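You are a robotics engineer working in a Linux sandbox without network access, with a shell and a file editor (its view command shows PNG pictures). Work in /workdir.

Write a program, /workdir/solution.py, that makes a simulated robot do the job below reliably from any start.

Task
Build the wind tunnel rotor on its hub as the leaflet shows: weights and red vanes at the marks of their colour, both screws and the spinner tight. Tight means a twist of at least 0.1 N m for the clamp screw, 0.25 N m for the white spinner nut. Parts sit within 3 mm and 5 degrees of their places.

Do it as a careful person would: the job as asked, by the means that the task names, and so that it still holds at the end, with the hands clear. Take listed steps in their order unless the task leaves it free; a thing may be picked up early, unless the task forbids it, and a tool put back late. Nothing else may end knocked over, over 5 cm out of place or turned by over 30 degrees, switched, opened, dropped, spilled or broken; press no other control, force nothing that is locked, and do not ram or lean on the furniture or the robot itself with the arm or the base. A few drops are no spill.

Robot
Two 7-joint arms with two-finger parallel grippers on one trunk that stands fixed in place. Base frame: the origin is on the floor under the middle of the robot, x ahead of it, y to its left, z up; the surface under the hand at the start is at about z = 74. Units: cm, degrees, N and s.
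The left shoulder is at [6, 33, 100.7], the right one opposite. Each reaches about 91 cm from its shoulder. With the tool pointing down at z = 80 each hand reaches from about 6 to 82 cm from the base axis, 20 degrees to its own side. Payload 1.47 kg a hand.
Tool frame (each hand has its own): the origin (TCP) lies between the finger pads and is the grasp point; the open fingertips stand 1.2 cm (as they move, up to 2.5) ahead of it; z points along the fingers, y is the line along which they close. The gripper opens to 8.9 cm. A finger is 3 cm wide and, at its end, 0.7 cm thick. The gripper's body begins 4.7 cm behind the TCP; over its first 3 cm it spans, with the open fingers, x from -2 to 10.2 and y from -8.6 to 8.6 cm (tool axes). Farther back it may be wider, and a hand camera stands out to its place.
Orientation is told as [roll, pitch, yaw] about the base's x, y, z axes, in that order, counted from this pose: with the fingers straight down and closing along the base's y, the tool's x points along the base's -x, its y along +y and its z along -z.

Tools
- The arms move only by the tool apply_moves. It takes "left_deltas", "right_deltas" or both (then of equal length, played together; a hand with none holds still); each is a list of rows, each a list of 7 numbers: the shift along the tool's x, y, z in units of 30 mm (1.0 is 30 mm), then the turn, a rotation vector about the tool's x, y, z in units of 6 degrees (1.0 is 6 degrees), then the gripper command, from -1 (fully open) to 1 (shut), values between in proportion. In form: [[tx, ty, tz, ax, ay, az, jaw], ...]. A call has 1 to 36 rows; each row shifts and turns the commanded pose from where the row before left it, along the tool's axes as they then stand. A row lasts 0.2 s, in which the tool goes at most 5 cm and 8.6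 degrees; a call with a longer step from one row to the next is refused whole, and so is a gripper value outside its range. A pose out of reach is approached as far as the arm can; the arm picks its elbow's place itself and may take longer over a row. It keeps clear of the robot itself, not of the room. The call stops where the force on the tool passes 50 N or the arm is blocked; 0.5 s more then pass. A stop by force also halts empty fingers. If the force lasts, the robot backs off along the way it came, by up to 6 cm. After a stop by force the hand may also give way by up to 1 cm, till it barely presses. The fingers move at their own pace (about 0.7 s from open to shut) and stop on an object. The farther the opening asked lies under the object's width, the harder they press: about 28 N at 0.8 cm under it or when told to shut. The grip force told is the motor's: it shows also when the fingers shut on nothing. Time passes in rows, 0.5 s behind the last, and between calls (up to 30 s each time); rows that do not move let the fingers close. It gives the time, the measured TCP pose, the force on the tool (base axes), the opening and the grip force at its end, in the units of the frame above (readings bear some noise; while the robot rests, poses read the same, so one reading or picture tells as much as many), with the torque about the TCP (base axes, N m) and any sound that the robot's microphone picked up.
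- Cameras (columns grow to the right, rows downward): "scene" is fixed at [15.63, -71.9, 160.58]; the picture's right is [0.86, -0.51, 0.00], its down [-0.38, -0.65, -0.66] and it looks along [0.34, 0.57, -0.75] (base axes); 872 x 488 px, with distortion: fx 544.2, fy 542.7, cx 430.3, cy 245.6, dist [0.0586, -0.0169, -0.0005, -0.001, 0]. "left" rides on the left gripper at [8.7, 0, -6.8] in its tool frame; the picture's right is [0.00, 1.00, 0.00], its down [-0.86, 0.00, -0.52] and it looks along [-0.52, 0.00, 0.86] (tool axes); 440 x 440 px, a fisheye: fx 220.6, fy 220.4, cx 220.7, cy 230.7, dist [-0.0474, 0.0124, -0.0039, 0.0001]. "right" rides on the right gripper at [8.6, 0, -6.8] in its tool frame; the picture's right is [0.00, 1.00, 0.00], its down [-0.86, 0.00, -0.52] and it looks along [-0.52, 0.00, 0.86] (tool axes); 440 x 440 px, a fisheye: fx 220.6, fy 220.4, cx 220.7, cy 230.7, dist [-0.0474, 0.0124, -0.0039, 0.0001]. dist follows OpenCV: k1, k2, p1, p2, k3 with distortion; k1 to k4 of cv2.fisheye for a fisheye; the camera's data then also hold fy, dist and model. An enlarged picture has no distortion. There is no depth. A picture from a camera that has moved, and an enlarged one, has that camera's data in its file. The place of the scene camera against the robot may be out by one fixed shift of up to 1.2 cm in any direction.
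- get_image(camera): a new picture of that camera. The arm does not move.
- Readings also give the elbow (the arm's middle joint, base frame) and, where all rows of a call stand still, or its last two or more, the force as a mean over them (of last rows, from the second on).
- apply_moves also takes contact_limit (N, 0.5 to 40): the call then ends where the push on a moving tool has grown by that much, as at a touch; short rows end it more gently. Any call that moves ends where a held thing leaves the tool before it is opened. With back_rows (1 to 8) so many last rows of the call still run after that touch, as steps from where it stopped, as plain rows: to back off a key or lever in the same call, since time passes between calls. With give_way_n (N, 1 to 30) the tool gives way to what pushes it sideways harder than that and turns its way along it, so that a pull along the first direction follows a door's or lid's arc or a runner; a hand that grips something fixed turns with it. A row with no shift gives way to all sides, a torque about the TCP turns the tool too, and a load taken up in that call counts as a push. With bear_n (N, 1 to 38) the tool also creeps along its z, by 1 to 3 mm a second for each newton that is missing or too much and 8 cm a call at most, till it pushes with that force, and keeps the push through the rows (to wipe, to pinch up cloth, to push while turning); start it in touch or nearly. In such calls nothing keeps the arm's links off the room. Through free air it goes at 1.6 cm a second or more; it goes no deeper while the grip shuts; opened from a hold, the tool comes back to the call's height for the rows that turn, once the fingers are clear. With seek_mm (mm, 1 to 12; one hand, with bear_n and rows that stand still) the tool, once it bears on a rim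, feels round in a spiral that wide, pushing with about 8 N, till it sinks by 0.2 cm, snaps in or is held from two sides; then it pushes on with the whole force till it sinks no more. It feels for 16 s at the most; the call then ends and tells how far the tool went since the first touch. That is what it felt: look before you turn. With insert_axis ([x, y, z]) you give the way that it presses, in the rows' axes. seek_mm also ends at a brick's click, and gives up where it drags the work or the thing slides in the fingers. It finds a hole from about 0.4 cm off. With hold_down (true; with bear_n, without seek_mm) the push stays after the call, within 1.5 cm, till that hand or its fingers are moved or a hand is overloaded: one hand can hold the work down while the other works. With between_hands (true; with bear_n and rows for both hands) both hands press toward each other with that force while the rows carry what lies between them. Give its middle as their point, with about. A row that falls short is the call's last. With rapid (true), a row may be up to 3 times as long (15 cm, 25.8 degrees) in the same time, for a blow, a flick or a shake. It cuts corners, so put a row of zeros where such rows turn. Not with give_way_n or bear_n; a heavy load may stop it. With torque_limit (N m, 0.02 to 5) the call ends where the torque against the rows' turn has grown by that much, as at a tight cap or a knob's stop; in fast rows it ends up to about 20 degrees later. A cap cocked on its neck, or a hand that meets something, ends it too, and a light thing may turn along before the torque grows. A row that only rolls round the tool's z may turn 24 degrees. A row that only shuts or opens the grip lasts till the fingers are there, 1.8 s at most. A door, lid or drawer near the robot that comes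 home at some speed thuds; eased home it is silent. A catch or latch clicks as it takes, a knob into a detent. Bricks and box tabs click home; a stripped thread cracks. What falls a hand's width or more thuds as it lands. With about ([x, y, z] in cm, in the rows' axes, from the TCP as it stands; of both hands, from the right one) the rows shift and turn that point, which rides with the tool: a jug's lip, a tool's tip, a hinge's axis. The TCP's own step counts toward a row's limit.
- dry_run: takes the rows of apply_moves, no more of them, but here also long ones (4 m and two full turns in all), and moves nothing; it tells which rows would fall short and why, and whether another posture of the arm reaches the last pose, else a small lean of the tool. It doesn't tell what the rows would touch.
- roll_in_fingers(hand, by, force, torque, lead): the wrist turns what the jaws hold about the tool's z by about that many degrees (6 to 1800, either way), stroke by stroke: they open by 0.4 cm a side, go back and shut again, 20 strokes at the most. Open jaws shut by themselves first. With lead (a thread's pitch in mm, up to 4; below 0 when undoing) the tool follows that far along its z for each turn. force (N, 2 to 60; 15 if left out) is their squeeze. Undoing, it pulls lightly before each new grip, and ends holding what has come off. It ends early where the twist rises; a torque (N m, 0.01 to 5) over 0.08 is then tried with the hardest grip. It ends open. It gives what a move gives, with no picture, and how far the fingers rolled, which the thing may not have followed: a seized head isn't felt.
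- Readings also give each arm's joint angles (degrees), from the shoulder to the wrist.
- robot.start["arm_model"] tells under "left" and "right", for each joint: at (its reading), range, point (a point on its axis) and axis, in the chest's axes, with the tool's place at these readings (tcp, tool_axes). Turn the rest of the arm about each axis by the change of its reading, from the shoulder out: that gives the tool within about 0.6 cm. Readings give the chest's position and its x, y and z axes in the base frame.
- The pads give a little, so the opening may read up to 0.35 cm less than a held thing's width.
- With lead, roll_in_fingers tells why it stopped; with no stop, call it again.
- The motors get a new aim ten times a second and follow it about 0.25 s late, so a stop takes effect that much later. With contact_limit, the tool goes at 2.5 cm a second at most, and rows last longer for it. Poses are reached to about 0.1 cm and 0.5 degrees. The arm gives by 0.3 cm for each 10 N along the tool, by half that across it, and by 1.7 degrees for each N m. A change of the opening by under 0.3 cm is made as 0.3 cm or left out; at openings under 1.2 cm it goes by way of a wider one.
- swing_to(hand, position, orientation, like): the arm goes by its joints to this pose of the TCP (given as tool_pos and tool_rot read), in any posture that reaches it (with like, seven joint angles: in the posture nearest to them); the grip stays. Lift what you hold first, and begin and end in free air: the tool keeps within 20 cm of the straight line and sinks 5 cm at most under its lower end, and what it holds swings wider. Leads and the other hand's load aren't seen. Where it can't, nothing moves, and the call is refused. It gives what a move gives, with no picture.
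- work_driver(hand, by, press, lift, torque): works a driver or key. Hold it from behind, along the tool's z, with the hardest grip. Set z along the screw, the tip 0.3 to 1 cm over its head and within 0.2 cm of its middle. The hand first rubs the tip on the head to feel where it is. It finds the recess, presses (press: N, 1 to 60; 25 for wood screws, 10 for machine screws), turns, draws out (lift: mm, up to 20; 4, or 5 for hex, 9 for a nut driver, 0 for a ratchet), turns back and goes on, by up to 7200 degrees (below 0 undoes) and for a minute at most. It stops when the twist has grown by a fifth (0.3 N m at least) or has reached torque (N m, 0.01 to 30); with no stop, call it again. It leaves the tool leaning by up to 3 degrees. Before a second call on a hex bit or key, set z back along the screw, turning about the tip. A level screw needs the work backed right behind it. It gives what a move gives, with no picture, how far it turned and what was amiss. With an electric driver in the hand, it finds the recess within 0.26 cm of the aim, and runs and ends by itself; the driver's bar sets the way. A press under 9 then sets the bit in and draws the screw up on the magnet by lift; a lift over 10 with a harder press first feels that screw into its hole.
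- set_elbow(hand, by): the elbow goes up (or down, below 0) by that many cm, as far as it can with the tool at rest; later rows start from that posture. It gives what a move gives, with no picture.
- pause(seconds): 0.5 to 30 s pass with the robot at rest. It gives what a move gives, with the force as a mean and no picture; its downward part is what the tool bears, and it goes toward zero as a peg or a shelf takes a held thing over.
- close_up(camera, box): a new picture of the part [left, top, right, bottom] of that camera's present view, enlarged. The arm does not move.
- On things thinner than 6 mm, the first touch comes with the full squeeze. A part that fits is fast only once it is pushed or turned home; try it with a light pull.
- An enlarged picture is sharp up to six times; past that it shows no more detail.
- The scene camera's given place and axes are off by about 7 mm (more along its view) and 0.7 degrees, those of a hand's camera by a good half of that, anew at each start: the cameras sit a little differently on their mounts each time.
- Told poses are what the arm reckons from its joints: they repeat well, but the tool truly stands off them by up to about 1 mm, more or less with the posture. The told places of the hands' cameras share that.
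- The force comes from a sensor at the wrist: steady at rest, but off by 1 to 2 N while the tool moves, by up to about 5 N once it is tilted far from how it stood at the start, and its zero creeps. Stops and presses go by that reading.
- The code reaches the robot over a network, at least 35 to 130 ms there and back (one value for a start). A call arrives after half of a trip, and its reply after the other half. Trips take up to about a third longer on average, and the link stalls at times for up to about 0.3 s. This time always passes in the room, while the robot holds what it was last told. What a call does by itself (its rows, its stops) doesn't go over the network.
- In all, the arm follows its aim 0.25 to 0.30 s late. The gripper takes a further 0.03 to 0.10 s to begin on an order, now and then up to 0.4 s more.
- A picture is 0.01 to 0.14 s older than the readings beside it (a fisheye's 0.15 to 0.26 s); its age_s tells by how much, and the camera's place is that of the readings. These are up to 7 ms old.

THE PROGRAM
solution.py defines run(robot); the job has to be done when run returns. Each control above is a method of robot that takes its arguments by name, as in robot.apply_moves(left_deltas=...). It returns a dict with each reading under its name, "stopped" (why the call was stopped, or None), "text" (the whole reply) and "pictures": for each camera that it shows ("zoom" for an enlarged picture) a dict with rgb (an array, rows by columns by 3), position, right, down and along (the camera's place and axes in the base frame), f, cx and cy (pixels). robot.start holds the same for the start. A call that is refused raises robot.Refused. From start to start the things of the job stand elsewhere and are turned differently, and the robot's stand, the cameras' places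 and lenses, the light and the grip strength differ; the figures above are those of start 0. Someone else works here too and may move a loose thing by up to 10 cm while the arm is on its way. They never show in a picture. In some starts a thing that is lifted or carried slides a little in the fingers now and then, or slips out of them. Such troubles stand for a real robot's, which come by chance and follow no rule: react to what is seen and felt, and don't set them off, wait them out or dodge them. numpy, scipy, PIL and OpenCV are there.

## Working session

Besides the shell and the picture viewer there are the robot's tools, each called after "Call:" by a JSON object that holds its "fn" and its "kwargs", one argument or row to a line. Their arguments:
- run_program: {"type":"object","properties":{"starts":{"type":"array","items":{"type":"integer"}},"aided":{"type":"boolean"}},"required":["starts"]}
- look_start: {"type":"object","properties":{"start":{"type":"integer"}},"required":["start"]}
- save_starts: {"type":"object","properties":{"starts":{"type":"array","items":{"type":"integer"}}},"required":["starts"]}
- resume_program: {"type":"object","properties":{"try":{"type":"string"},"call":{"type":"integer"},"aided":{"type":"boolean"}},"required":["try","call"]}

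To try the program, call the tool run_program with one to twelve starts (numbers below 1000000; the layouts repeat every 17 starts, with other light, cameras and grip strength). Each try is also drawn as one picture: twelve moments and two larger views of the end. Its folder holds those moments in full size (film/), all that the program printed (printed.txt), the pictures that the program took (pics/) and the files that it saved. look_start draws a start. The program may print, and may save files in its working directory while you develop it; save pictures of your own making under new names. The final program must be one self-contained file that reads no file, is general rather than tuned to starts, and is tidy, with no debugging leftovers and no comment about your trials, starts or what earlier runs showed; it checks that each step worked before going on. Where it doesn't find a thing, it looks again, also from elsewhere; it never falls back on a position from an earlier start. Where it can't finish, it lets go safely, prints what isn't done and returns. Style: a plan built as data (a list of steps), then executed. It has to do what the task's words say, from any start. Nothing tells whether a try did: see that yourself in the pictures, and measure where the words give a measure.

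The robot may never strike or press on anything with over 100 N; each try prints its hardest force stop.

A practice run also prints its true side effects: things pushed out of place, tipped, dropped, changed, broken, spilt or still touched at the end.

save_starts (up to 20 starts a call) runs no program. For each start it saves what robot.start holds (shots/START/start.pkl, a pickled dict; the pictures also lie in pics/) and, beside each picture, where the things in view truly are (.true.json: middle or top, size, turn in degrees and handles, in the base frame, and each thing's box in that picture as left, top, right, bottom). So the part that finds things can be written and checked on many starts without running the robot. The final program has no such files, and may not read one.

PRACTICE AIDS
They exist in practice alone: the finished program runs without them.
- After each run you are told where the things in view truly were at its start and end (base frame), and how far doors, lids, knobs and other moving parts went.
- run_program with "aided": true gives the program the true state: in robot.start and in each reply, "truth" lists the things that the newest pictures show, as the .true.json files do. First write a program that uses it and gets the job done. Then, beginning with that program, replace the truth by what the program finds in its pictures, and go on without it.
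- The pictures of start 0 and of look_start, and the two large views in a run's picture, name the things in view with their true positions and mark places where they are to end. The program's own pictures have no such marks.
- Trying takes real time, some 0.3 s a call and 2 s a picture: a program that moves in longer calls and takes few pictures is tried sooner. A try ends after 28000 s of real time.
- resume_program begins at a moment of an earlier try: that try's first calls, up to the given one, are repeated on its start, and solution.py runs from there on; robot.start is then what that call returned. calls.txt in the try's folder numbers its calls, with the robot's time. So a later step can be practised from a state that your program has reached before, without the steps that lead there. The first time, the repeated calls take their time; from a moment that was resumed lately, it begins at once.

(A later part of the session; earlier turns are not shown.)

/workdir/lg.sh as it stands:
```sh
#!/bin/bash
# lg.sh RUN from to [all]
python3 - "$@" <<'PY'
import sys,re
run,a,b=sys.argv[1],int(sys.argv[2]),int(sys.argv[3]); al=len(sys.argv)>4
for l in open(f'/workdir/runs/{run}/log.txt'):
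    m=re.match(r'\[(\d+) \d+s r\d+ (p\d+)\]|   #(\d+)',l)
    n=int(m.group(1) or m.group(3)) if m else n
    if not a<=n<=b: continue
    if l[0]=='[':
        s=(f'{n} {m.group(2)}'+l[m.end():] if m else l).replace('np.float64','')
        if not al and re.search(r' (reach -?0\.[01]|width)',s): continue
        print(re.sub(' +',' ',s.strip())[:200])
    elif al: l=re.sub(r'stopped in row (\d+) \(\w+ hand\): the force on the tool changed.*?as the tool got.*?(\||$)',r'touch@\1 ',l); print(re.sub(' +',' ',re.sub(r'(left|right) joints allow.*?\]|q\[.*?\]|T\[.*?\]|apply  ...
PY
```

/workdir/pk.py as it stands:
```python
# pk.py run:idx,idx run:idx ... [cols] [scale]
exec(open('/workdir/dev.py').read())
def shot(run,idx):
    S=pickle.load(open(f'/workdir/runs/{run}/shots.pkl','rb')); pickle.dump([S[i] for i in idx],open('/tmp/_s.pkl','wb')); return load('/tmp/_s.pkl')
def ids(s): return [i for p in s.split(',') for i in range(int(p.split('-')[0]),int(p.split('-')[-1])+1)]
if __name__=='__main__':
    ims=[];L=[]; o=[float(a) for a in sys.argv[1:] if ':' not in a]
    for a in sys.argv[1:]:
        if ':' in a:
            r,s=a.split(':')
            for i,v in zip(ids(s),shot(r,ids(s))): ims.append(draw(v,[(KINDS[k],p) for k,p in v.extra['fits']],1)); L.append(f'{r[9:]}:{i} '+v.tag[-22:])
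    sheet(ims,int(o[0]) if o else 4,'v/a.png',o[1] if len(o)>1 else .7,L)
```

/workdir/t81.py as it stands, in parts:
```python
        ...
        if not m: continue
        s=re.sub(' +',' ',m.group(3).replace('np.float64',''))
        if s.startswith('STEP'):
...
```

```bash
cd /workdir && export OMP_NUM_THREADS=1 && ./lg.sh 043_start115 490 560 a | cut -c1-200 | tail -75
```

```text
499 p96 STEP fit black vane 5
499 p96 route black vane [ 71.55 -33.53 76.55] [('right', 1.8, 3.7)]
 #500 r 10 p[70.82 -29.32 86.86] r[0.1 -0.2 100.6] F[0.2 0.8 -0.1] w2.69 g0.0 
501 p97 sight black vane [-0.23 -0.17] 0.29 0.78
 #502 r 16 contact_limit: 4.0 p[70.6 -29.47 79.41] r[0.0 -0.2 100.1] F[0.3 0.7 0.1] w2.69 g0.1 
502 p97 reach -0.03 [ 0.02 -0.06 0.03]
503 p98 sight black vane [0.08 0.06] 0.09 0.79
 #504 r 3 p[70.61 -29.48 79.43] r[0.0 -0.2 100.1] F[0.2 0.7 0.0] w1.79 g28.2 
504 p98 width 1.79 1.80
 #505 r 9 contact_limit: 25 p[70.6 -29.5 82.94] r[0.0 -0.2 100.1] F[0.2 0.8 -0.7] w1.79 g27.9 
 #506 r 17 p[60.17 -14.88 87.25] r[0.2 -0.1 122.7] F[0.2 0.7 -0.5] w1.79 g27.7 
507 p99 load [-0.06 0.12 -0.05] 0.00 0.86
 #508 r 2 p[60.22 -14.87 85.54] r[-0.1 0.0 122.7] F[0.1 0.6 -0.4] w1.79 g28.1 
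 #509 r 2 p[60.26 -14.75 85.57] r[-0.1 0.0 122.8] F[0.2 0.8 -0.4] w1.79 g27.6 
 #510 r 2 p[60.19 -14.86 85.63] r[-0.1 0.0 122.8] F[0.0 0.8 -0.2] w1.79 g27.8 
 #511 r 11 contact_limit: 4.0 p[60.18 -14.85 84.92] r[-0.1 0.0 122.8] F[0.1 0.7 -0.5] w1.79 g28.1 touch@5 touch@5
511 p99 insert black vane 1.52 [ 0.1 0.7 -0.5] [-0.03 -0.03]
 #512 r 3 bear_n: 8 seek_mm: 3.5 insert_axis: [1.0842021724855044e-19 0.0017453283658983088 0.9999984769132876] p[60.12 -14.8 83.46] r[0.2 1.1 123.3] F[2.2 -8.9 8.4] w1.79 g27.4 | the right tool went 
 #513 r 1 contact_limit: 1 p[60.13 -14.8 83.46] r[0.2 1.1 123.3] F[0.1 0.0 0.4] w1.79 g27.6 touch@1 touch@1
 #514 r 5 contact_limit: 4.0 p[60.14 -14.79 83.46] r[0.2 1.1 123.3] F[0.4 0.3 0.1] w1.79 g27.7 touch@4 touch@4
514 p99 insert black vane 0.06 [0.4 0.3 0.1] [-0.07 0.03]
 #515 r 3 p[60.14 -14.79 83.46] r[0.2 1.1 123.3] F[0.2 0.6 0.0] w2.41 g0.0 
 #516 r 5 p[60.1 -14.67 90.92] r[0.2 1.1 123.3] F[0.2 0.6 -0.3] w2.41 g0.1 
 #517 r 16 p[60.02 -14.8 87.01] r[0.2 -0.1 -147.4] F[0.4 0.8 -0.1] w0.0 g22.6 
 #518 r 13 contact_limit: 4.0 p[60.02 -14.79 84.4] r[0.2 -0.1 -147.4] F[0.1 0.6 0.7] w0.0 g22.3 touch@12 touch@12
518 p99 height black vane -0.09
 #519 r 5 p[60.02 -14.78 91.86] r[-0.1 -0.1 -147.4] F[0.3 0.7 -0.6] w0.0 g23.1 
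519 p99 STEP fit black vane 6
 #520 r 13 p[84.83 -36.25 88.97] r[-29.3 7.5 150.1] F[0.2 0.6 -0.2] w8.85 g0.2 
 #521 r 1 p[84.82 -36.24 88.97] r[-29.3 7.6 150.1] F[0.0 0.7 -0.2] w8.88 g0.1 
 #523 r 7 p[81.83 -30.41 90.66] r[0.0 15.0 -178.3] F[0.2 0.7 0.0] w8.88 g0.1 
 #524 r 1 p[81.82 -30.45 90.69] r[0.0 15.0 -178.3] F[0.4 0.6 -0.1] w8.88 g0.0 
 #526 r 9 p[84.31 -24.36 88.84] r[30.1 -0.2 -133.1] F[0.6 0.9 0.0] w8.88 g0.1 
 #527 r 1 p[84.31 -24.38 88.84] r[30.1 -0.1 -133.1] F[0.4 1.0 0.0] w8.88 g0.0 
528 p102 examined black vane [ 89.63 -30.25 75.19] [-0.01 0.03 -0.09] 75.22 0.68
528 p102 route black vane [ 89.63 -30.22 75.09] [('right', 3.2, 6.4), ('left', 1.8, 0), ('right', 1.8, 2.1)]
 #529 r 8 p[82.23 -32.22 83.94] r[0.4 22.7 -164.6] F[0.5 0.7 -0.1] w4.4 g0.1 
530 p103 sight black vane [ 0.02 -0.01] 0.17 0.92
 #531 r 17 contact_limit: 4.0 p[85.05 -31.51 77.04] r[0.1 23.0 -164.6] F[0.2 0.7 0.0] w4.4 g0.1 
531 p103 reach 0.05 [ 0.01 0.02 -0.05]
532 p104 sight black vane [-0.02 -0.06] 0.05 0.82
 #533 r 3 p[85.04 -31.52 77.02] r[0.1 23.0 -164.6] F[0.3 0.8 0.1] w3.39 g27.9 
533 p104 width 3.39 3.20
 #534 r 5 contact_limit: 25 p[85.04 -31.52 78.49] r[0.1 23.0 -164.6] F[0.1 0.8 -0.5] w3.39 g28.4 
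 #535 r 36 p[53.78 4.94 96.49] r[-67.5 -48.3 -172.3] F[-0.1 0.5 -0.5] w3.39 g28.0 
 #536 r 3 p[52.76 6.08 96.53] r[-70.9 -50.0 -169.8] F[-0.2 0.4 -0.3] w3.39 g27.7 
 #537 l 23 p[46.11 16.23 97.18] r[-74.8 -34.6 16.3] F[0.2 0.1 0.7] w2.8 g0.1 
539 p106 handover [-0.2 0.46 -0.13] [ 2.75 -1.07 -1.22] 0.54
 #540 l 15 contact_limit: 4.0 p[48.94 10.05 95.95] r[-74.0 -34.7 12.5] F[0.2 0.3 0.7] w2.8 g0.1 
540 p106 reach -0.02 [ 0.01 -0.07 0.02]
 #541 l 3 p[48.94 10.16 95.96] r[-74.0 -34.7 12.6] F[-1.2 2.5 0.9] w0.0 g22.9 
541 p106 width 0.00 1.80
541 p106 TROUBLE fit black vane 6 the fingers closed to 0.0 cm, which is not the black vane's width
 #542 l 5 p[46.15 16.89 97.64] r[-74.0 -34.8 12.5] F[0.2 0.3 0.8] w0.0 g22.1 
 #543 r 5 contact_limit: 25 p[52.82 6.06 98.08] r[-70.9 -50.0 -169.9] F[-0.4 0.4 -0.2] w3.19 g27.9 
 #544 l 23 p[33.15 44.97 114.03] r[0.2 -0.3 -160.0] F[0.0 0.1 0.7] w0.0 g22.7 
 #545 r 36 p[60.38 -45.76 106.08] r[-12.4 -5.2 161.5] F[0.1 0.9 -0.3] w3.19 g28.0 
 #546 r 20 p[61.83 -56.04 84.53] r[0.2 0.2 157.7] F[0.2 0.5 -0.3] w3.19 g27.7 
 #547 r 16 contact_limit: 4.0 p[61.98 -55.98 83.34] r[0.2 0.1 157.7] F[0.1 0.7 -0.3] w3.19 g27.8 touch@6 touch@6
547 p106 TROUBLE free the hands the place for the black vane is not free
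 #548 r 5 contact_limit: 25 p[61.93 -55.97 84.87] r[0.2 0.2 157.7] F[0.5 0.6 -0.7] w3.19 g28.2 
 #549 r 36 p[80.11 -40.61 84.64] r[3.3 21.3 135.8] F[0.4 0.6 -0.7] w3.19 g27.8 
 #550 r 3 p[80.76 -40.63 81.74] r[3.3 21.3 135.8] F[0.3 0.6 -0.3] w3.19 g28.0 
 #551 r 16 contact_limit: 4.0 p[80.81 -40.64 80.49] r[3.3 21.6 135.7] F[0.4 0.6 -0.2] w3.19 g27.9 touch@6 touch@6
551 p106 TROUBLE free the hands the place for the black vane is not free
 #552 r 5 contact_limit: 25 p[80.76 -40.66 82.06] r[3.4 21.0 135.8] F[0.2 0.7 -0.5] w3.19 g28.0 
 #553 r 13 p[83.3 -24.93 81.7] r[3.1 20.8 -179.7] F[0.2 0.5 -0.5] w3.19 g27.8 
 #554 r 16 contact_limit: 4.0 p[83.35 -24.96 80.43] r[3.4 21.4 -179.1] F[0.3 0.5 -0.3] w3.19 g28.0 touch@7 touch@7
554 p106 TROUBLE free the hands the place for the black vane is not free
 #555 r 5 contact_limit: 25 p[83.32 -24.93 81.99] r[3.4 21.4 -179.1] F[0.1 0.5 -0.5] w3.19 g27.6 
 #556 r 32 p[78.13 -62.86 81.56] r[3.7 21.2 -179.3] F[0.3 0.6 -0.7] w3.19 g28.1 
 #557 r 16 contact_limit: 4.0 p[78.19 -62.84 80.77] r[3.3 21.4 -179.4] F[-0.1 0.4 -0.5] w3.19 g27.9 touch@5 touch@5
557 p106 TROUBLE free the hands the place for the black vane is not free
 #558 r 36 p[36.58 -46.26 111.63] r[2.8 0.9 161.9] F[0.4 0.8 -0.9] w3.19 g27.7 
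 #559 r 4 p[33.1 -44.94 114.31] r[0.0 -0.3 160.0] F[0.5 0.6 -0.5] w3.19 g28.1 
```

View /workdir/runs/043_start115/film.png

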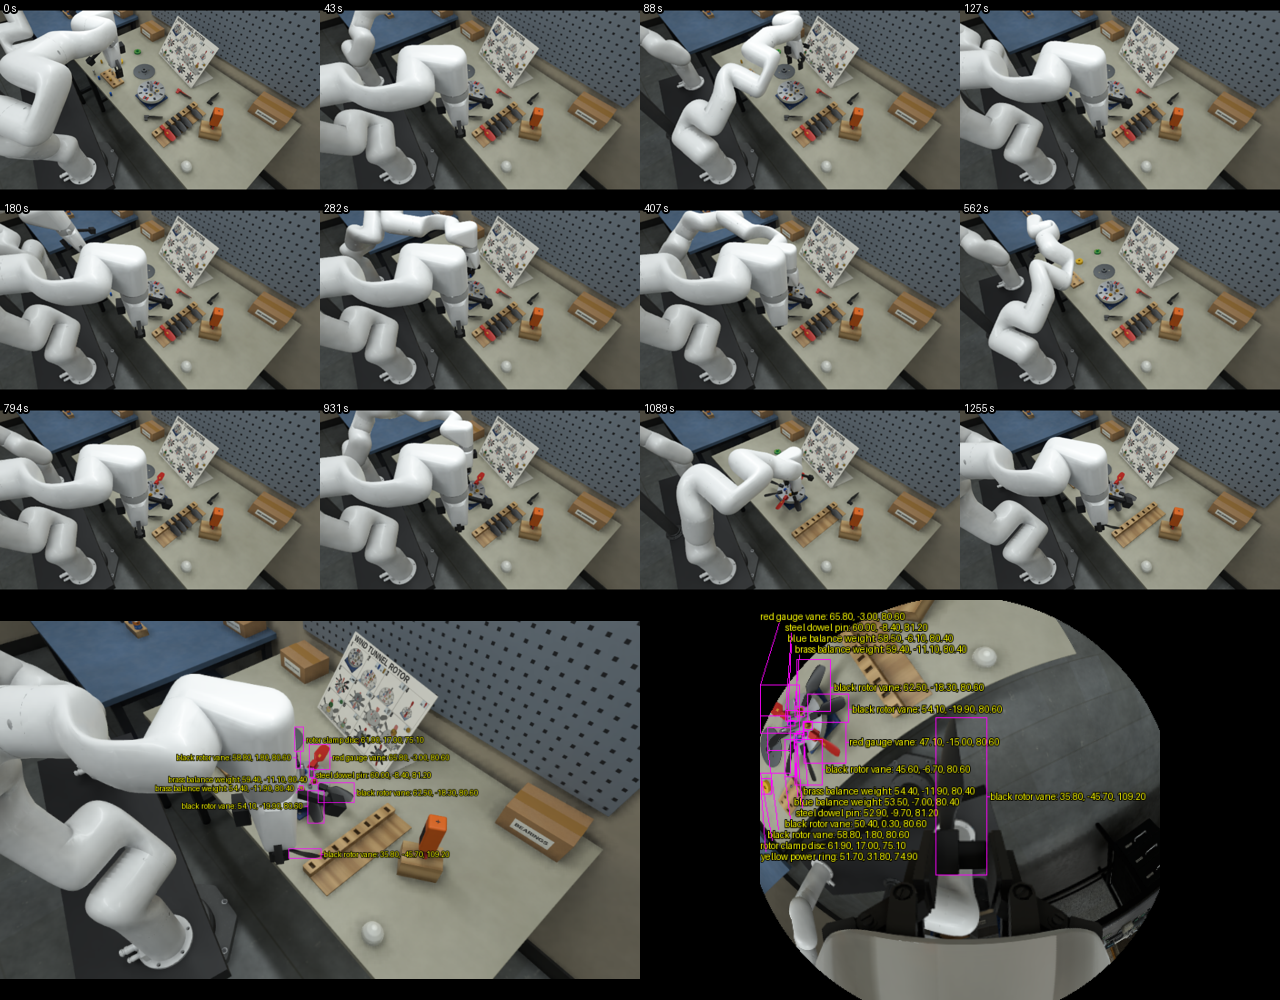

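```bash
cd /workdir && export OMP_NUM_THREADS=1 && python3 pk.py 043_start115:102-105 4 0.9; sed -n 1,137p src/45_grips.py | sed -n 1,137p | grep -n "VANE\|vane" ; grep -h "handover" runs/0{36,37,38,41,42,43}*/log.txt | awk '{print $NF}' | sort | head -40 | tr '\n' ' '
```

```text
46:def vane_side_grips():
47:    """Grips on a vane that lies on either side: by its tenon, across its root and by its blade."""
79:VANE_GRIPS = (pinch(0.3 * EZ, -EZ, EY, 1.8, 0.9, 0, (0, -20, 20), (-1,))
80:              + pinch(0.3 * EZ, -EZ, EY, 1.8, 0.9, 0.7, (0, -20, 20), (1,)), vane_side_grips())
85:    RED_VANE: VANE_GRIPS,
86:    BLACK_VANE: VANE_GRIPS,
112:def vane_spare_grips():
113:    """Grips that meet a vane's faces askew: on its block from either end, across its root and on its blade."""
132:    **dict.fromkeys(VANES, vane_spare_grips()),
0.30 0.32 0.33 0.35 0.38 0.40 0.41 0.41 0.49 0.49 0.51 0.51 0.52 0.53 0.54 0.54 0.54 0.54 0.55 0.56 0.56 0.56 0.56 0.57 0.57 0.57 0.57 0.58 0.58 0.58 0.58 0.58 0.58 0.59 0.59 0.59 0.60 0.60 0.60 0.60 
```

View /workdir/v/a.png

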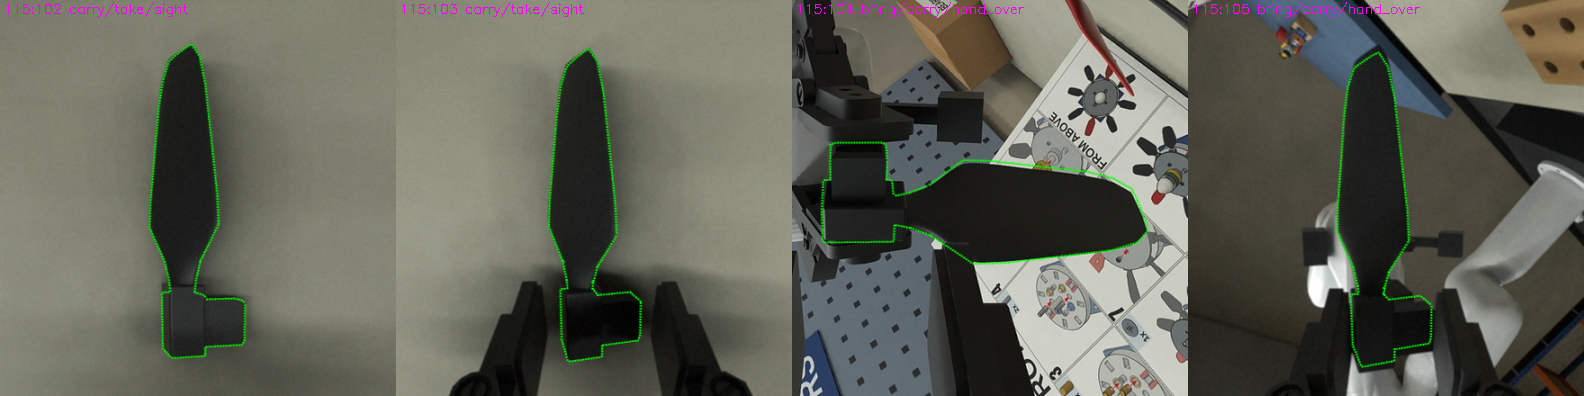

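```bash
cd /workdir && cat src/45_grips.py; sed -n 1,101p src/55_routes.py
```

```text
# ------------------------------------------------------------------- grips

PAD = 1.55      # half a finger's width
SQUARE = (0, 90, 180, 270)
UPRIGHT, SLANTED, STEEP = (0,), (-20, 20, -40, 40), (-50, 50, -64, 64)


@dataclass(eq=False)
class Grip:
    tool: np.ndarray    # the tool's pose in the part's frame
    width: float        # what the fingers close on
    play: float         # how much wider they come down
    cost: float         # how much less this grip is liked than the best
    loose: bool = False     # whether the part may turn as the fingers close


def pinch(tips, along, closing, width, play=1.0, cost=0.0, pitches=(0,), senses=(1, -1)):
    """The grips, either way round, with the fingertips at this point.

    A pitched grip has the lower corner of each fingertip at the same depth.
    """
    grips = []
    for sense, pitch in itertools.product(senses, pitches):
        y, z = sense * unit(closing), unit(along)
        corner = PAD * np.sign(pitch)
        tool = (pose(tips, np.column_stack([np.cross(y, z), y, z])) @ shift(x=-corner * (1 - abs(pitch) / 45))
                @ turn(y=pitch) @ shift(corner, 0, -tip_of(width)))
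        grips.append(Grip(tool, width, play, cost + abs(pitch) / 10))
    return grips


def from_above(height, width, play, spins=(0,), pitches=(0, -20, 20, -40, 40), aside=0.0):
    """Grips down to this height, with the part so far from the middle of the pads."""
    return [grip for spin in spins for off in {aside, -aside}
            for grip in pinch(height * EZ + ray(spin + 90, off), -EZ, ray(spin), width, play, 0, pitches, (1,))]


def from_the_side(edge, beyond, width, roll=0):
    """Grips on a lying round part that leave it free above this edge."""
    side = shift(z=edge) @ turn(y=roll)
    return pinch(put(side, (beyond, 0, -PAD)), side[:3, 0], EY, width, 1.0)


def vane_side_grips():
    """Grips on a vane that lies on either side: by its tenon, across its root and by its blade."""
    grips = []
    for side in (1, -1):
        for edge, roll in ((0.4, 55), (0.4, 35), (0.4, 15), (0.4, 0), (0.7, -15), (1.0, -15), (0.95, -30), (1.4, -45)):
            corner = shift(0, 0.25 * side, -edge) @ turn(x=side * roll)
            grips += pinch(put(corner, (0, 0, -PAD)), side * corner[:3, 1], EX, 1.8, 1.0, edge ** 2)
        for depth, roll in ((0.15, 0), (0.3, -15)):
            root = shift(-0.1, depth * side, -1.8) @ turn(x=side * roll) @ shift(z=1.6)
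            grips += pinch(root[:3, 3], side * root[:3, 1], root[:3, 2], 3.2, 1.2, 0.8 - roll / 8,
                           (0, -20, 20, -35, 35))
        for x in (5.5, 7.3, 9.0):
            cut = shift(x, 0, 0.7) @ turn(x=blade_twist(x))
            grips += pinch(cut[:3, 3], side * cut[:3, 1], cut[:3, 2], 0.5, 1.0, x / 5, (0, -25, 25))
    return grips


def screw_head_grips():
    """Grips on a screw's head. The slanted ones end parallel to fingers that hold its shank."""
    edge = shift(z=SHANK + 0.03) @ turn(x=15)
    slanted = [grip for y in (0, 0.9) for grip in pinch(put(edge, y * EY), -edge[:3, 2], EX, 1.08, 1.0, 2.0)]
    return from_above(SHANK - 0.1, 1.08, 1.0, pitches=UPRIGHT, aside=0.35) + slanted


def driver_side_grips():
    """Slanted grips on the top of the driver, and grips from the side that leave its top free."""
    low = [grip for a, (beyond, height, dip) in itertools.product(SQUARE, ((1.6, 13.5, 0), (1.0, 12.8, 30)))
           for grip in pinch(ray(a, beyond) + height * EZ, slant(a, -dip), ray(a + 90), 4.2, 1.8, 1 + dip / 30)]
    return low + from_above(17.6, 4.2, 1.8, SQUARE, (-20, 20, -35, 35, -50, 50))


# The grips by which a part is fitted, and others by which it can be lifted or handed over.
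WEIGHT_GRIPS = (from_above(1.9, 1.4, 1.2, aside=0.4), from_the_side(1.3, 0.5, 1.4))
VANE_GRIPS = (pinch(0.3 * EZ, -EZ, EY, 1.8, 0.9, 0, (0, -20, 20), (-1,))
              + pinch(0.3 * EZ, -EZ, EY, 1.8, 0.9, 0.7, (0, -20, 20), (1,)), vane_side_grips())
GRIPS = {
    BLUE_WEIGHT: WEIGHT_GRIPS,
    BRASS_WEIGHT: WEIGHT_GRIPS,
    DOWEL: (from_above(3.15, 1.2, 1.2), from_the_side(2.5, 0.42, 1.2)),
    RED_VANE: VANE_GRIPS,
    BLACK_VANE: VANE_GRIPS,
    CLAMP: (from_above(0.65, 3.8, 1.2, range(0, 180, 30)), []),
    CLAMP_SCREW: (screw_head_grips(),
                  from_the_side(SHANK - 0.3, 0.42, 0.58, 15) + from_the_side(SHANK + 1.4, 0.65, 1.08, 15)
                  + pinch((SHANK - 0.2) * EZ, EZ, EY, 0.58, 1.0, 2.0, SLANTED)),
    YELLOW: (from_above(0.35, 5.35, 1.4), []),
    GREEN: (from_above(0.3, 5.35, 1.4), []),
    NUT: (from_above(0.3, 5.35, 1.4, pitches=UPRIGHT),
          from_above(0.3, 5.35, 1.4, pitches=SLANTED)
          + from_the_side(2.2, 0.8, 5.35) + from_the_side(2.2, 0.8, 5.35, -16)),
    DRIVER: (from_above(16.4, 4.2, 1.8, SQUARE, UPRIGHT), driver_side_grips()),
}


def loosely(frame, depth, width, play, spins=(0,)):
    """Loose grips at all slants, and upright ones with the part near either edge of the pads.

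    They come along the frame's x to this depth, and close along its y or spun from it.
    """
    grips = []
    for spun in (frame @ turn(x=spin) for spin in spins):
        for aside, pitches in ((0, (0, *STEEP, 25, -25)), (-1.1, UPRIGHT), (1.1, UPRIGHT)):
            grips += pinch(put(spun, (depth, 0, aside)), *spun[:3, :2].T, width, play, 1.5 + abs(aside), pitches)
    return [replace(grip, loose=True) for grip in grips]


def vane_spare_grips():
    """Grips that meet a vane's faces askew: on its block from either end, across its root and on its blade."""
    grips = []
    for roll in (0, -20, 20):
        grips += loosely(shift(z=0.7) @ turn(x=roll) @ turn(y=90), 0.5, 1.8, 1.0 + abs(roll) / 30)
        grips += loosely(shift(z=0.4) @ turn(x=roll) @ turn(y=-90), 0.5, 1.8, 1.0 + abs(roll) / 30)
    for side in (1, -1):
        lying = turn(z=90 * side) @ turn(x=90)
        grips += loosely(shift(-0.1, 0, -0.2) @ turn(x=-15 * side) @ lying, 0.5, 3.2, 1.2)
        for x, roll in itertools.product((4.6, 7.6), (-45, -22, 22, 45)):
            frame = shift(x, 0, 0.7) @ turn(x=blade_twist(x)) @ shift(y=-0.8 * side) @ turn(x=roll) @ lying
            grips += loosely(frame, 0.8, 0.5, 1.0 + abs(roll) / 30)
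    return grips


# Further grips, good enough to move a part out of a tight spot.
SPARE_GRIPS = {
    **{kind: from_above(0.9, width, 1.2, pitches=STEEP) + loosely(shift(z=length / 2), 0.45, width, 1.0)
       + loosely(shift(z=length / 2), 0.45, length, 1.0, (90,))
       for kind, width, length in ((BLUE_WEIGHT, 1.4, 2.8), (BRASS_WEIGHT, 1.4, 2.8), (DOWEL, 1.2, 4.4))},
    **dict.fromkeys(VANES, vane_spare_grips()),
    **dict.fromkeys((YELLOW, GREEN, NUT), from_above(0.15, 5.35, 1.0, pitches=(0, -30, 30, *STEEP))),
    CLAMP: from_above(0.5, 3.8, 1.2, range(0, 180, 30), STEEP),
    CLAMP_SCREW: loosely(shift(z=1.0) @ turn(y=15), 0.5, 1.3, 1.2, range(0, 180, 30)),
    DRIVER: [],
}


# ------------------------------------------------------------------ routes

HOVER = 7.5         # from how far back a hand looks at what it is about to take
RELEASE = 0.6       # how far the fingers open to let go
MIDDLE = (44, 0)    # a spot that both arms reach with ease
EDGE_MARGIN = 15    # how far from the bench's edge parts are best laid down or handed over

# A stance is an arm with its grip on a thing that is at the pose where. A route is a list of
# legs, each a pair of stances of one arm; between two legs the thing is handed over.
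Stance = namedtuple("Stance", "cost arm grip where")


class Planner(Workplace):
    """Works out by which arms and grips a thing gets to its place."""

    def __init__(self, robot):
        super().__init__(robot)
        self.failures = Counter()       # how often each (arm, grip) has failed in the present step

    def stance(self, arm, thing, where, grip, limit=np.inf):
        """The best of the like ways to hold a thing at this pose, if one costs less than the limit."""
        things, best, taking = self.obstacles(thing), None, where is thing.where
        points = hand(round(grip.width + (grip.play if taking else min(grip.play, RELEASE)), 1)).skin
        at_work = thing.kind is DRIVER and gap(where, self.hub)[0] < 8
        likes, headroom = (ROUND, 3.5) if at_work else (thing.kind.alike, HOVER)
        bearing = arm.bearing(put(where, thing.kind.middle))

        def awkwardness(same):
            tool = same @ grip.tool
            return (grip.cost + 1.5 * self.failures[arm, grip] + tilt_of(tool, -EZ) / 40
                    + abs(wrap(heading(tool[:3, 1]) - bearing - 90)) / 250)
        for same in sorted((where @ like for like in likes), key=awkwardness):
            tool, cost = same @ grip.tool, awkwardness(same)
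            if cost >= limit or tilt_of(tool, -EZ) > 95 or not arm.chain.may_reach(tool):
                continue
            way_in = [tool @ shift(z=-d) for d in (0.15, 1.5, 3, 5, HOVER)]
            if clearance(things, points, way_in, 0.2, 0.15, BENCH - 0.05) < 0.15:
                continue
            eye, tips = put(tool, arm.camera[:3, 3] - HOVER * EZ), put(tool, [(0, 0, 1.5)])
            cost += 1.5 * any(t.hides(tips, eye)[0] for t in things)
            cost += 3 * (0.8 - clearance(things, points, [tool @ shift(z=-d) for d in (0, 3)], 0.8, floor=0))
            poses = [tool] + [moved(tool, headroom * up) for up in (-tool[:3, 2], EZ)]
            room = self.elbow_room(arm, poses, 5) if cost < limit else -1
            if room > 0.5:
                q = arm.posture(tool)
                cost += (max(abs(q[6]) - 130, 0) / 30 + max(abs(q[3] - 90) - 60, 0) / 20
                         + (5 - room) * (0.3 if abs(q[5]) > 20 else 1.0))
                if cost < limit:
                    best, limit = Stance(cost, arm, grip, same), cost
        return best

    def stances(self, thing, where, grips):
        """All the ways to hold a thing at this pose, the best first."""
        found = (self.stance(arm, thing, where, grip) for arm in self.arms for grip in grips)
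        return sorted(filter(None, found), key=lambda s: s.cost)

    def is_handy(self, thing, *more):
        """Whether there is an easy way to take this thing up, even with more things about."""
        self.things += more
        fitted = [t for t in self.obstacles(thing) if t.fitted or t in more]
        handy = clearance(fitted, thing.kind.skin, [moved(thing.where, d * EZ) for d in range(3, 12)]) > 0.5 and any(
            self.stance(arm, thing, thing.where, grip, 3.5)
            for grip in sum(GRIPS[thing.kind], []) if grip.cost <= 1 for arm in self.arms)
        self.things = [t for t in self.things if t not in more]
        return handy

    def neighbours(self, thing, within):
        """The loose parts within this distance of a thing, the nearest first."""
        near = {t: clearance([t], thing.kind.skin, [thing.where], within, floor=0)
                for t in self.obstacles(thing) if SPARE_GRIPS.get(t.kind) and not t.fitted}
        return [t for t in sorted(near, key=near.get) if near[t] < within]

    def route(self, thing, seat):
        """The best way to get a thing from where it lies to its seat, or None."""
        fitting, others = GRIPS[thing.kind]
        best, limit = None, np.inf
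        for grip, arm in itertools.product(sorted(fitting, key=lambda g: g.cost), self.arms):
            start = self.stance(arm, thing, thing.where, grip, limit - grip.cost)
            end = start and self.stance(arm, thing, seat, grip, limit - start.cost)
            if end:
                best, limit = [(start, end)], start.cost + end.cost
        return best or self.relay(thing, self.stances(thing, thing.where, others), seat, fitting)

    def relay(self, thing, starts, seat, grips):
        """A route from one of these stances on which the thing changes hands once or twice, or None."""
        pairs = itertools.product(starts, self.stances(thing, seat, grips) if starts else [])
        for start, end in sorted(pairs, key=lambda p: p[0].cost + p[1].cost + 5 * (p[0].arm is p[1].arm)):
            helper = self.other(start.arm)
            if end.arm is helper:
                meeting = self.meeting(thing, start.arm, start.grip, end.grip)
                if meeting:
                    return [(start, meeting[0]), (meeting[1], end)]
                continue
            for grip in sorted(GRIPS[thing.kind][1], key=lambda g: g.cost + 1.5 * self.failures[helper, g]):
                back = pairings(thing.kind, start.grip, grip) and self.meeting(thing, helper, grip, end.grip)
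                forth = back and self.meeting(thing, start.arm, start.grip, grip)
                if forth:
                    return [(start, forth[0]), (forth[1], back[0]), (back[1], end)]
        return None
```

```bash
cd /workdir && grep -H -A22 "route black vane.*3\.2.*left" runs/0{25,26,32,33,36,37,38,41,42,43}*/log.txt | grep -E "route|handover|\] width|TROUBLE" | sed 's/runs.//; s/.log.txt//; s/np.float64//g; s/ \+/ /g' | cut -c1-170 | head -70
```

```text
025_start22:[611 1352s r1415 p135] route black vane [68.7 10.76 75.19] [('left', 3.2, 4.0), ('right', 1.8, 0), ('left', 1.8, 4.6)]
025_start22-[616 1364s r1426 p137] width 3.20 3.20
025_start22-[621 1376s r1440 p139] handover [ 0.2 0.16 -0.17] [ 1.07 -0.11 0.52] 0.84
025_start22-[623 1382s r1445 p139] width 1.79 1.80
025_start22-[631 1398s r1462 p141] handover [0.02 0.05 0.16] [ 2.36 -0.17 -0.19] 0.87
025_start23:[525 1106s r1159 p109] route black vane [ 82.42 -34.6 75.19] [('right', 3.2, 1.4), ('left', 0.5, 0), ('right', 1.8, 2.0)]
025_start23-[532 1124s r1173 p111] width 3.21 3.20
025_start23-[538 1143s r1196 p113] handover [0.21 0.17 0.22] [ 1.43 -0.52 0.5 ] 0.43
025_start23-[540 1149s r1201 p113] width 0.60 0.50
025_start25:[499 1036s r1112 p106] route black vane [ 60.41 -62.03 76.42] [('right', 3.2, 3.5), ('left', 1.8, 0), ('right', 1.8, 2.0)]
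025_start25-[504 1051s r1124 p108] width 3.19 3.20
025_start25-[510 1068s r1146 p110] handover [ 0.17 0.15 -0.08] [2.73 0.36 1.3 ] 0.69
025_start25-[512 1074s r1151 p110] width 1.80 1.80
025_start30:[406 833s r872 p82] route black vane [ 49.59 -24.01 75.19] [('right', 0.5, 3.2), ('left', 1.8, 1.8)]
025_start30-[412 849s r885 p84] width 0.48 0.50
025_start30-[417 861s r899 p86] handover [0.22 0.06 0.11] [-0.36 -0.29 -0.32] 0.65
025_start30-[419 866s r904 p86] width 1.85 1.80
025_start30:[520 1103s r1139 p102] route black vane [ 89.66 -30.09 75.19] [('right', 3.2, 6.4), ('left', 1.8, 0), ('right', 1.8, 2.1)]
025_start30-[525 1114s r1147 p104] width 3.17 3.20
025_start30-[531 1129s r1168 p106] handover [ 0.06 -0.01 -0.03] [1.26 0.13 0.39] 0.84
025_start30-[533 1135s r1174 p106] width 1.87 1.80
025_start31:[545 1079s r1101 p124] route black vane [ 64.47 -29.74 75.19] [('right', 3.2, 1.5), ('left', 0.5, 0), ('right', 1.8, 1.9)]
025_start31-[550 1092s r1112 p126] width 3.20 3.20
025_start31-[555 1107s r1130 p128] handover [ 0.01 -0.38 0.12] [-1.97 1.74 -4.21] 0.48
025_start31-[557 1113s r1136 p128] width 0.64 0.50
025_start31-[565 1130s r1156 p130] handover [-0.06 0.46 0.22] [ 0.61 -1.13 1.42] 0.26
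026_start40:[487 1033s r1080 p98] route black vane [ 82.55 -34.76 75.19] [('right', 3.2, 1.4), ('left', 0.5, 0), ('right', 1.8, 2.0)]
026_start40-[494 1052s r1094 p100] width 3.20 3.20
026_start40-[500 1070s r1118 p102] handover [-0.08 -0.16 0.18] [0.11 0.36 0.97] 0.61
026_start40-[502 1077s r1125 p102] width 0.61 0.50
026_start42:[491 1036s r1055 p106] route black vane [ 60.38 -62.1 76.56] [('right', 3.2, 3.6), ('left', 1.8, 0), ('right', 1.8, 2.0)]
026_start42-[496 1054s r1068 p108] width 3.20 3.20
026_start42-[502 1073s r1088 p110] handover [-0.33 -0.09 0.22] [ 3.67 -0.06 2.93] 0.79
026_start42-[504 1079s r1093 p110] width 1.80 1.80
032_start47:[415 857s r1031 p89] route black vane [ 49.62 -24.07 75.19] [('right', 0.5, 3.2), ('left', 1.8, 1.8)]
032_start47-[421 873s r1044 p91] width 0.48 0.50
032_start47-[426 885s r1062 p93] handover [0.03 0.15 0.17] [-0.94 0.88 -0.05] 0.57
032_start47-[428 892s r1069 p93] width 1.84 1.80
032_start47:[527 1132s r1334 p109] route black vane [ 89.66 -30.18 75.19] [('right', 3.2, 6.4), ('left', 1.8, 0), ('right', 1.8, 2.1)]
032_start47-[532 1142s r1344 p111] width 1.56 3.20
032_start47-[532 1142s r1344 p111] TROUBLE fit black vane 6 the fingers closed to 1.6 cm, which is not the black vane's width
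032_start47:[543 1155s r1359 p114] route black vane [ 90.16 -30.32 75.19] [('right', 3.2, (6.8)), ('left', 1.8, 0), ('right', 1.8, (2.8))]
032_start47-[548 1170s r1373 p116] width 1.60 3.20
032_start47-[548 1170s r1373 p116] TROUBLE fit black vane 6 the fingers closed to 1.6 cm, which is not the black vane's width
032_start47:[559 1187s r1391 p119] route black vane [ 90.64 -30.41 75.19] [('right', 3.2, (8.5)), ('left', 1.8, 0), ('right', 1.8, 3.6)]
032_start47-[564 1200s r1402 p121] width 1.43 3.20
032_start47-[564 1200s r1402 p121] TROUBLE fit black vane 6 the fingers closed to 1.4 cm, which is not the black vane's width
032_start48:[450 950s r1093 p91] route black vane [ 64.5 -29.72 75.19] [('right', 3.2, 1.5), ('left', 0.5, 0), ('right', 1.8, 1.9)]
032_start48-[455 964s r1105 p93] width 3.19 3.20
032_start48-[460 978s r1124 p95] handover [ 0.14 -0.15 0.12] [0.08 0.11 0.32] 0.51
032_start48-[462 985s r1132 p95] width 0.61 0.50
032_start48-[469 1000s r1152 p97] handover [-0.09 0.11 -0.11] [ 0.25 -1.16 -1.43] 0.73
037_start73:[653 1372s r1391 p159] route black vane [ 44.86 -45. 76.59] [('right', 1.8, 3.2), ('left', 1.8, 7.6)]
037_start73-[662 1396s r1409 p163] width 0.00 1.80
037_start73-[662 1396s r1409 p163] TROUBLE fit black vane 5 the fingers closed to 0.0 cm, which is not the black vane's width
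037_start74:[475 1010s r1047 p98] route black vane [ 82.48 -34.81 75.19] [('right', 3.2, 1.5), ('left', 0.5, 0), ('right', 1.8, 2.0)]
037_start74-[482 1028s r1061 p100] width 3.20 3.20
037_start74-[488 1046s r1085 p102] handover [ 0.03 -0.03 0.08] [-1.22 0.69 -1.33] 0.62
037_start74-[490 1054s r1091 p102] width 0.59 0.50
037_start76:[555 1183s r1208 p113] route black vane [ 60.45 -62.03 76.4 ] [('right', 3.2, 3.6), ('left', 1.8, 0), ('right', 1.8, 2.0)]
037_start76-[560 1201s r1221 p115] width 3.19 3.20
037_start76-[567 1222s r1245 p117] handover [ 0.11 -0.01 0.13] [ 2.09 -0.02 1.47] 0.78
037_start76-[569 1228s r1250 p117] width 1.79 1.80
038_start80:[394 826s r923 p85] route black vane [ 38.3 -33.38 75.03] [('right', 3.2, (4.1)), ('left', 0.5, 0), ('right', 1.8, (2.5))]
038_start80-[401 854s r942 p87] width 3.43 3.20
038_start80-[406 867s r962 p89] handover [ 0. -0.06 0.01] [0.78 0.18 1.78] 0.49
038_start80-[408 874s r969 p89] width 0.54 0.50
038_start81:[429 893s r1050 p86] route black vane [ 49.63 -24.02 75.28] [('right', 0.5, (3.2)), ('left', 1.8, 1.8)]
038_start81-[435 911s r1064 p88] width 0.51 0.50
038_start81-[440 923s r1080 p90] handover [-0.02 0.13 0.24] [-2.34 0.68 0.17] 0.67grep: runs/033*/log.txt: No such file or directory
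```

```bash
cd /workdir && export OMP_NUM_THREADS=1 && grep -n "STEP fit black vane 2" runs/043_start113/log.txt | head -3; ./lg.sh 043_start113 440 1600 | cut -c1-170 | awk '/STEP fit black vane 1/{f=1} f' | head -90
```

```text
465:[446 983s r829 p99] STEP fit black vane 2
478:[454 1005s r843 p101] STEP fit black vane 2
521:[501 1132s r958 p115] STEP fit black vane 2
```

View /workdir/runs/043_start113/film.png

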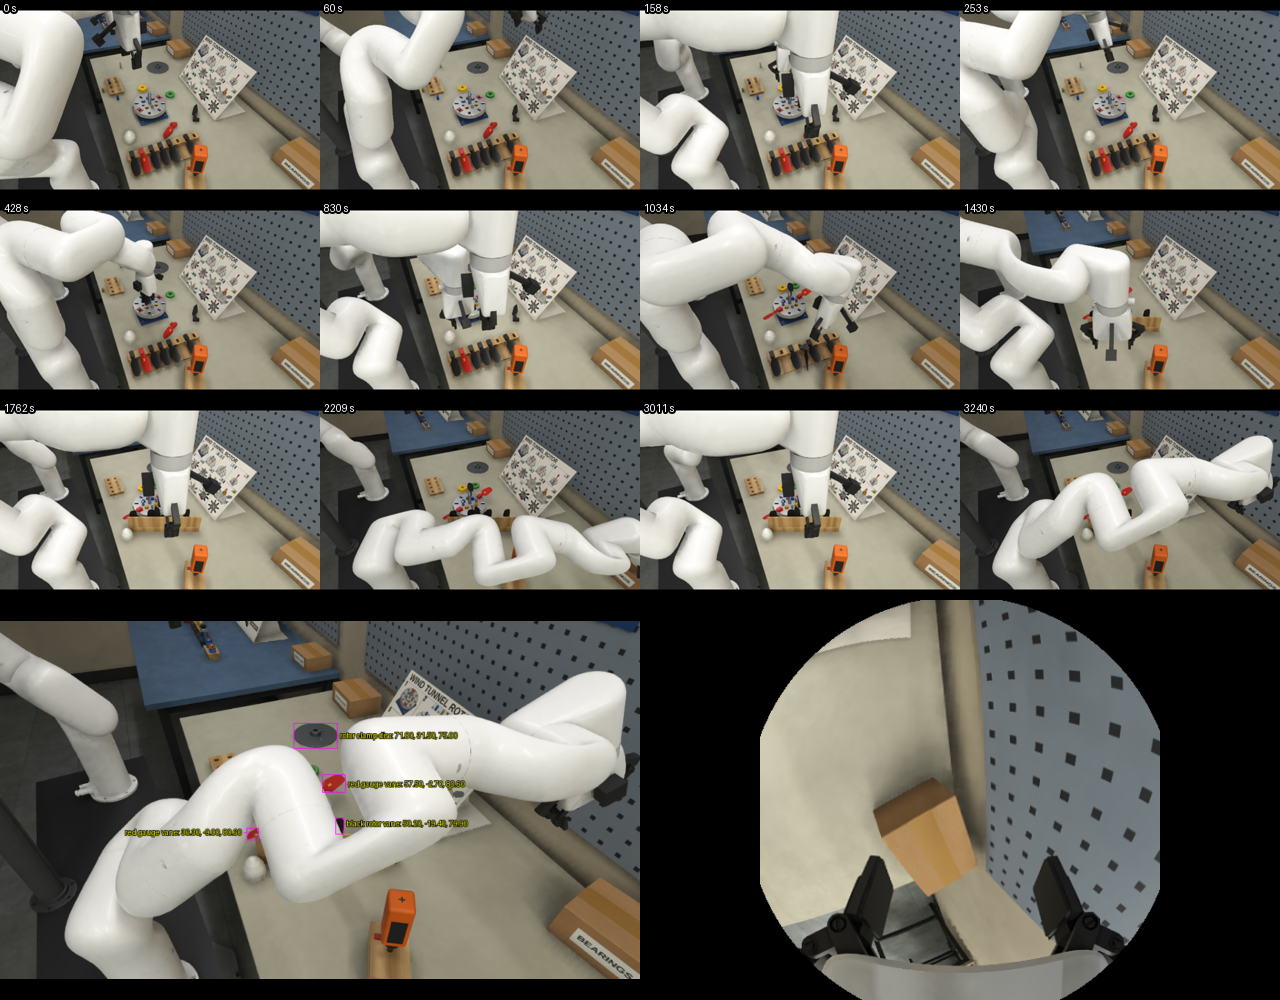

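```bash
cd /workdir && export OMP_NUM_THREADS=1 && ./lg.sh 043_start113 446 505 a | cut -c1-190 | grep -v "w8\.[89]"; python3 pk.py 043_start113:99-103,110-117 5 0.8
```

```text
 #446 r 6 p[50.29 0.02 91.91] r[0.2 -0.1 -28.3] F[-0.2 -0.4 0.0] w0.0 g22.5 
446 p99 STEP fit black vane 2
446 p99 route black vane [ 40. -33.07 76.55] [('right', 1.8, (3.9))]
 #447 r 36 p[41.89 -24.92 96.07] r[1.0 1.7 114.5] F[-0.5 0.2 0.3] w2.68 g0.1 
 #448 r 12 p[40.53 -28.78 86.95] r[0.0 0.3 81.3] F[-0.6 0.0 0.7] w2.68 g0.1 
449 p100 sight black vane [-0.26 0.02] 0.47 0.83
 #450 r 17 contact_limit: 4.0 p[40.34 -28.78 79.45] r[0.0 0.3 81.7] F[-0.6 -0.4 -0.2] w2.68 g0.1 
450 p100 reach 0.01 [-0. 0.05 -0.01]
451 p101 sight black vane [-0.04 -0.01] 0.01 0.76
 #452 r 3 p[40.34 -28.79 79.45] r[-0.1 -0.2 81.7] F[-0.4 -0.4 0.0] w1.8 g27.6 
452 p101 width 1.80 1.80
 #453 r 9 contact_limit: 25 p[40.34 -28.84 82.97] r[-0.2 -0.2 81.7] F[-0.6 -0.7 0.0] w0.0 g22.5 stopped in row 9 (right hand): the held thing left the tool; the commanded pose is now the mea
453 p101 TROUBLE fit black vane 2 the black vane slipped out of the right hand
 #454 r 5 p[40.3 -28.83 90.47] r[-0.2 -0.2 81.7] F[-0.4 -0.1 0.0] w0.0 g22.9 
454 p101 STEP fit black vane 2
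463 p104 examined black vane [ 39.73 -33.1 78.56] [ 0.99 -1.88 -2.1 ] 86.96 0.40
472 p107 examined black vane [ 40.72 -34.97 76.45] [-1.21 0.54 0.32] 92.97 0.49
492 p113 examined black vane [ 40.58 -34.72 75.68] [-1.09 0.27 1.1 ] 93.19 0.47
492 p113 route black vane [ 44.14 -33.68 76.55] [('right', 0.5, (5.7))]
 #493 r 22 p[32.97 -44.99 114.01] r[0.0 -0.1 159.7] F[-0.4 0.2 -0.4] w3.0 g0.0 
 #494 swing r 0 p[32.99 -45.0 114.0] r[0.0 -0.1 159.8] F[-0.3 0.0 -0.1] w3.0 g0.0 
 #495 r 15 p[47.27 -34.45 86.55] r[-15.9 0.1 -98.1] F[-0.1 0.0 -0.3] w3.0 g0.0 
496 p114 sight black vane [-0.09 0.02] 0.03 0.75
 #497 r 18 contact_limit: 4.0 p[45.24 -34.11 79.37] r[-15.9 0.1 -98.2] F[-0.2 0.5 0.1] w3.0 g0.0 
497 p114 reach 0.06 [ 0.03 0.06 -0.06]
498 p115 sight black vane [-0.02 -0.03] 0.03 0.72
 #499 r 3 p[45.17 -34.09 79.56] r[-16.2 0.2 -97.6] F[-2.4 0.1 5.0] w1.44 g27.6 
499 p115 width 1.44 0.50
 #500 r 9 contact_limit: 25 p[45.24 -34.13 82.89] r[-15.9 -0.1 -98.1] F[-0.5 -0.3 -2.7] w1.08 g28.1 
 #501 r 35 p[55.43 -15.96 87.06] r[8.4 -5.4 -173.3] F[-0.3 -0.3 -0.4] w0.0 g23.0 stopped in row 16 (right hand): the held thing left the tool; the commanded pose is now the measured one | st
501 p115 TROUBLE fit black vane 2 the black vane slipped out of the right hand
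501 p115 STEP fit black vane 2
```

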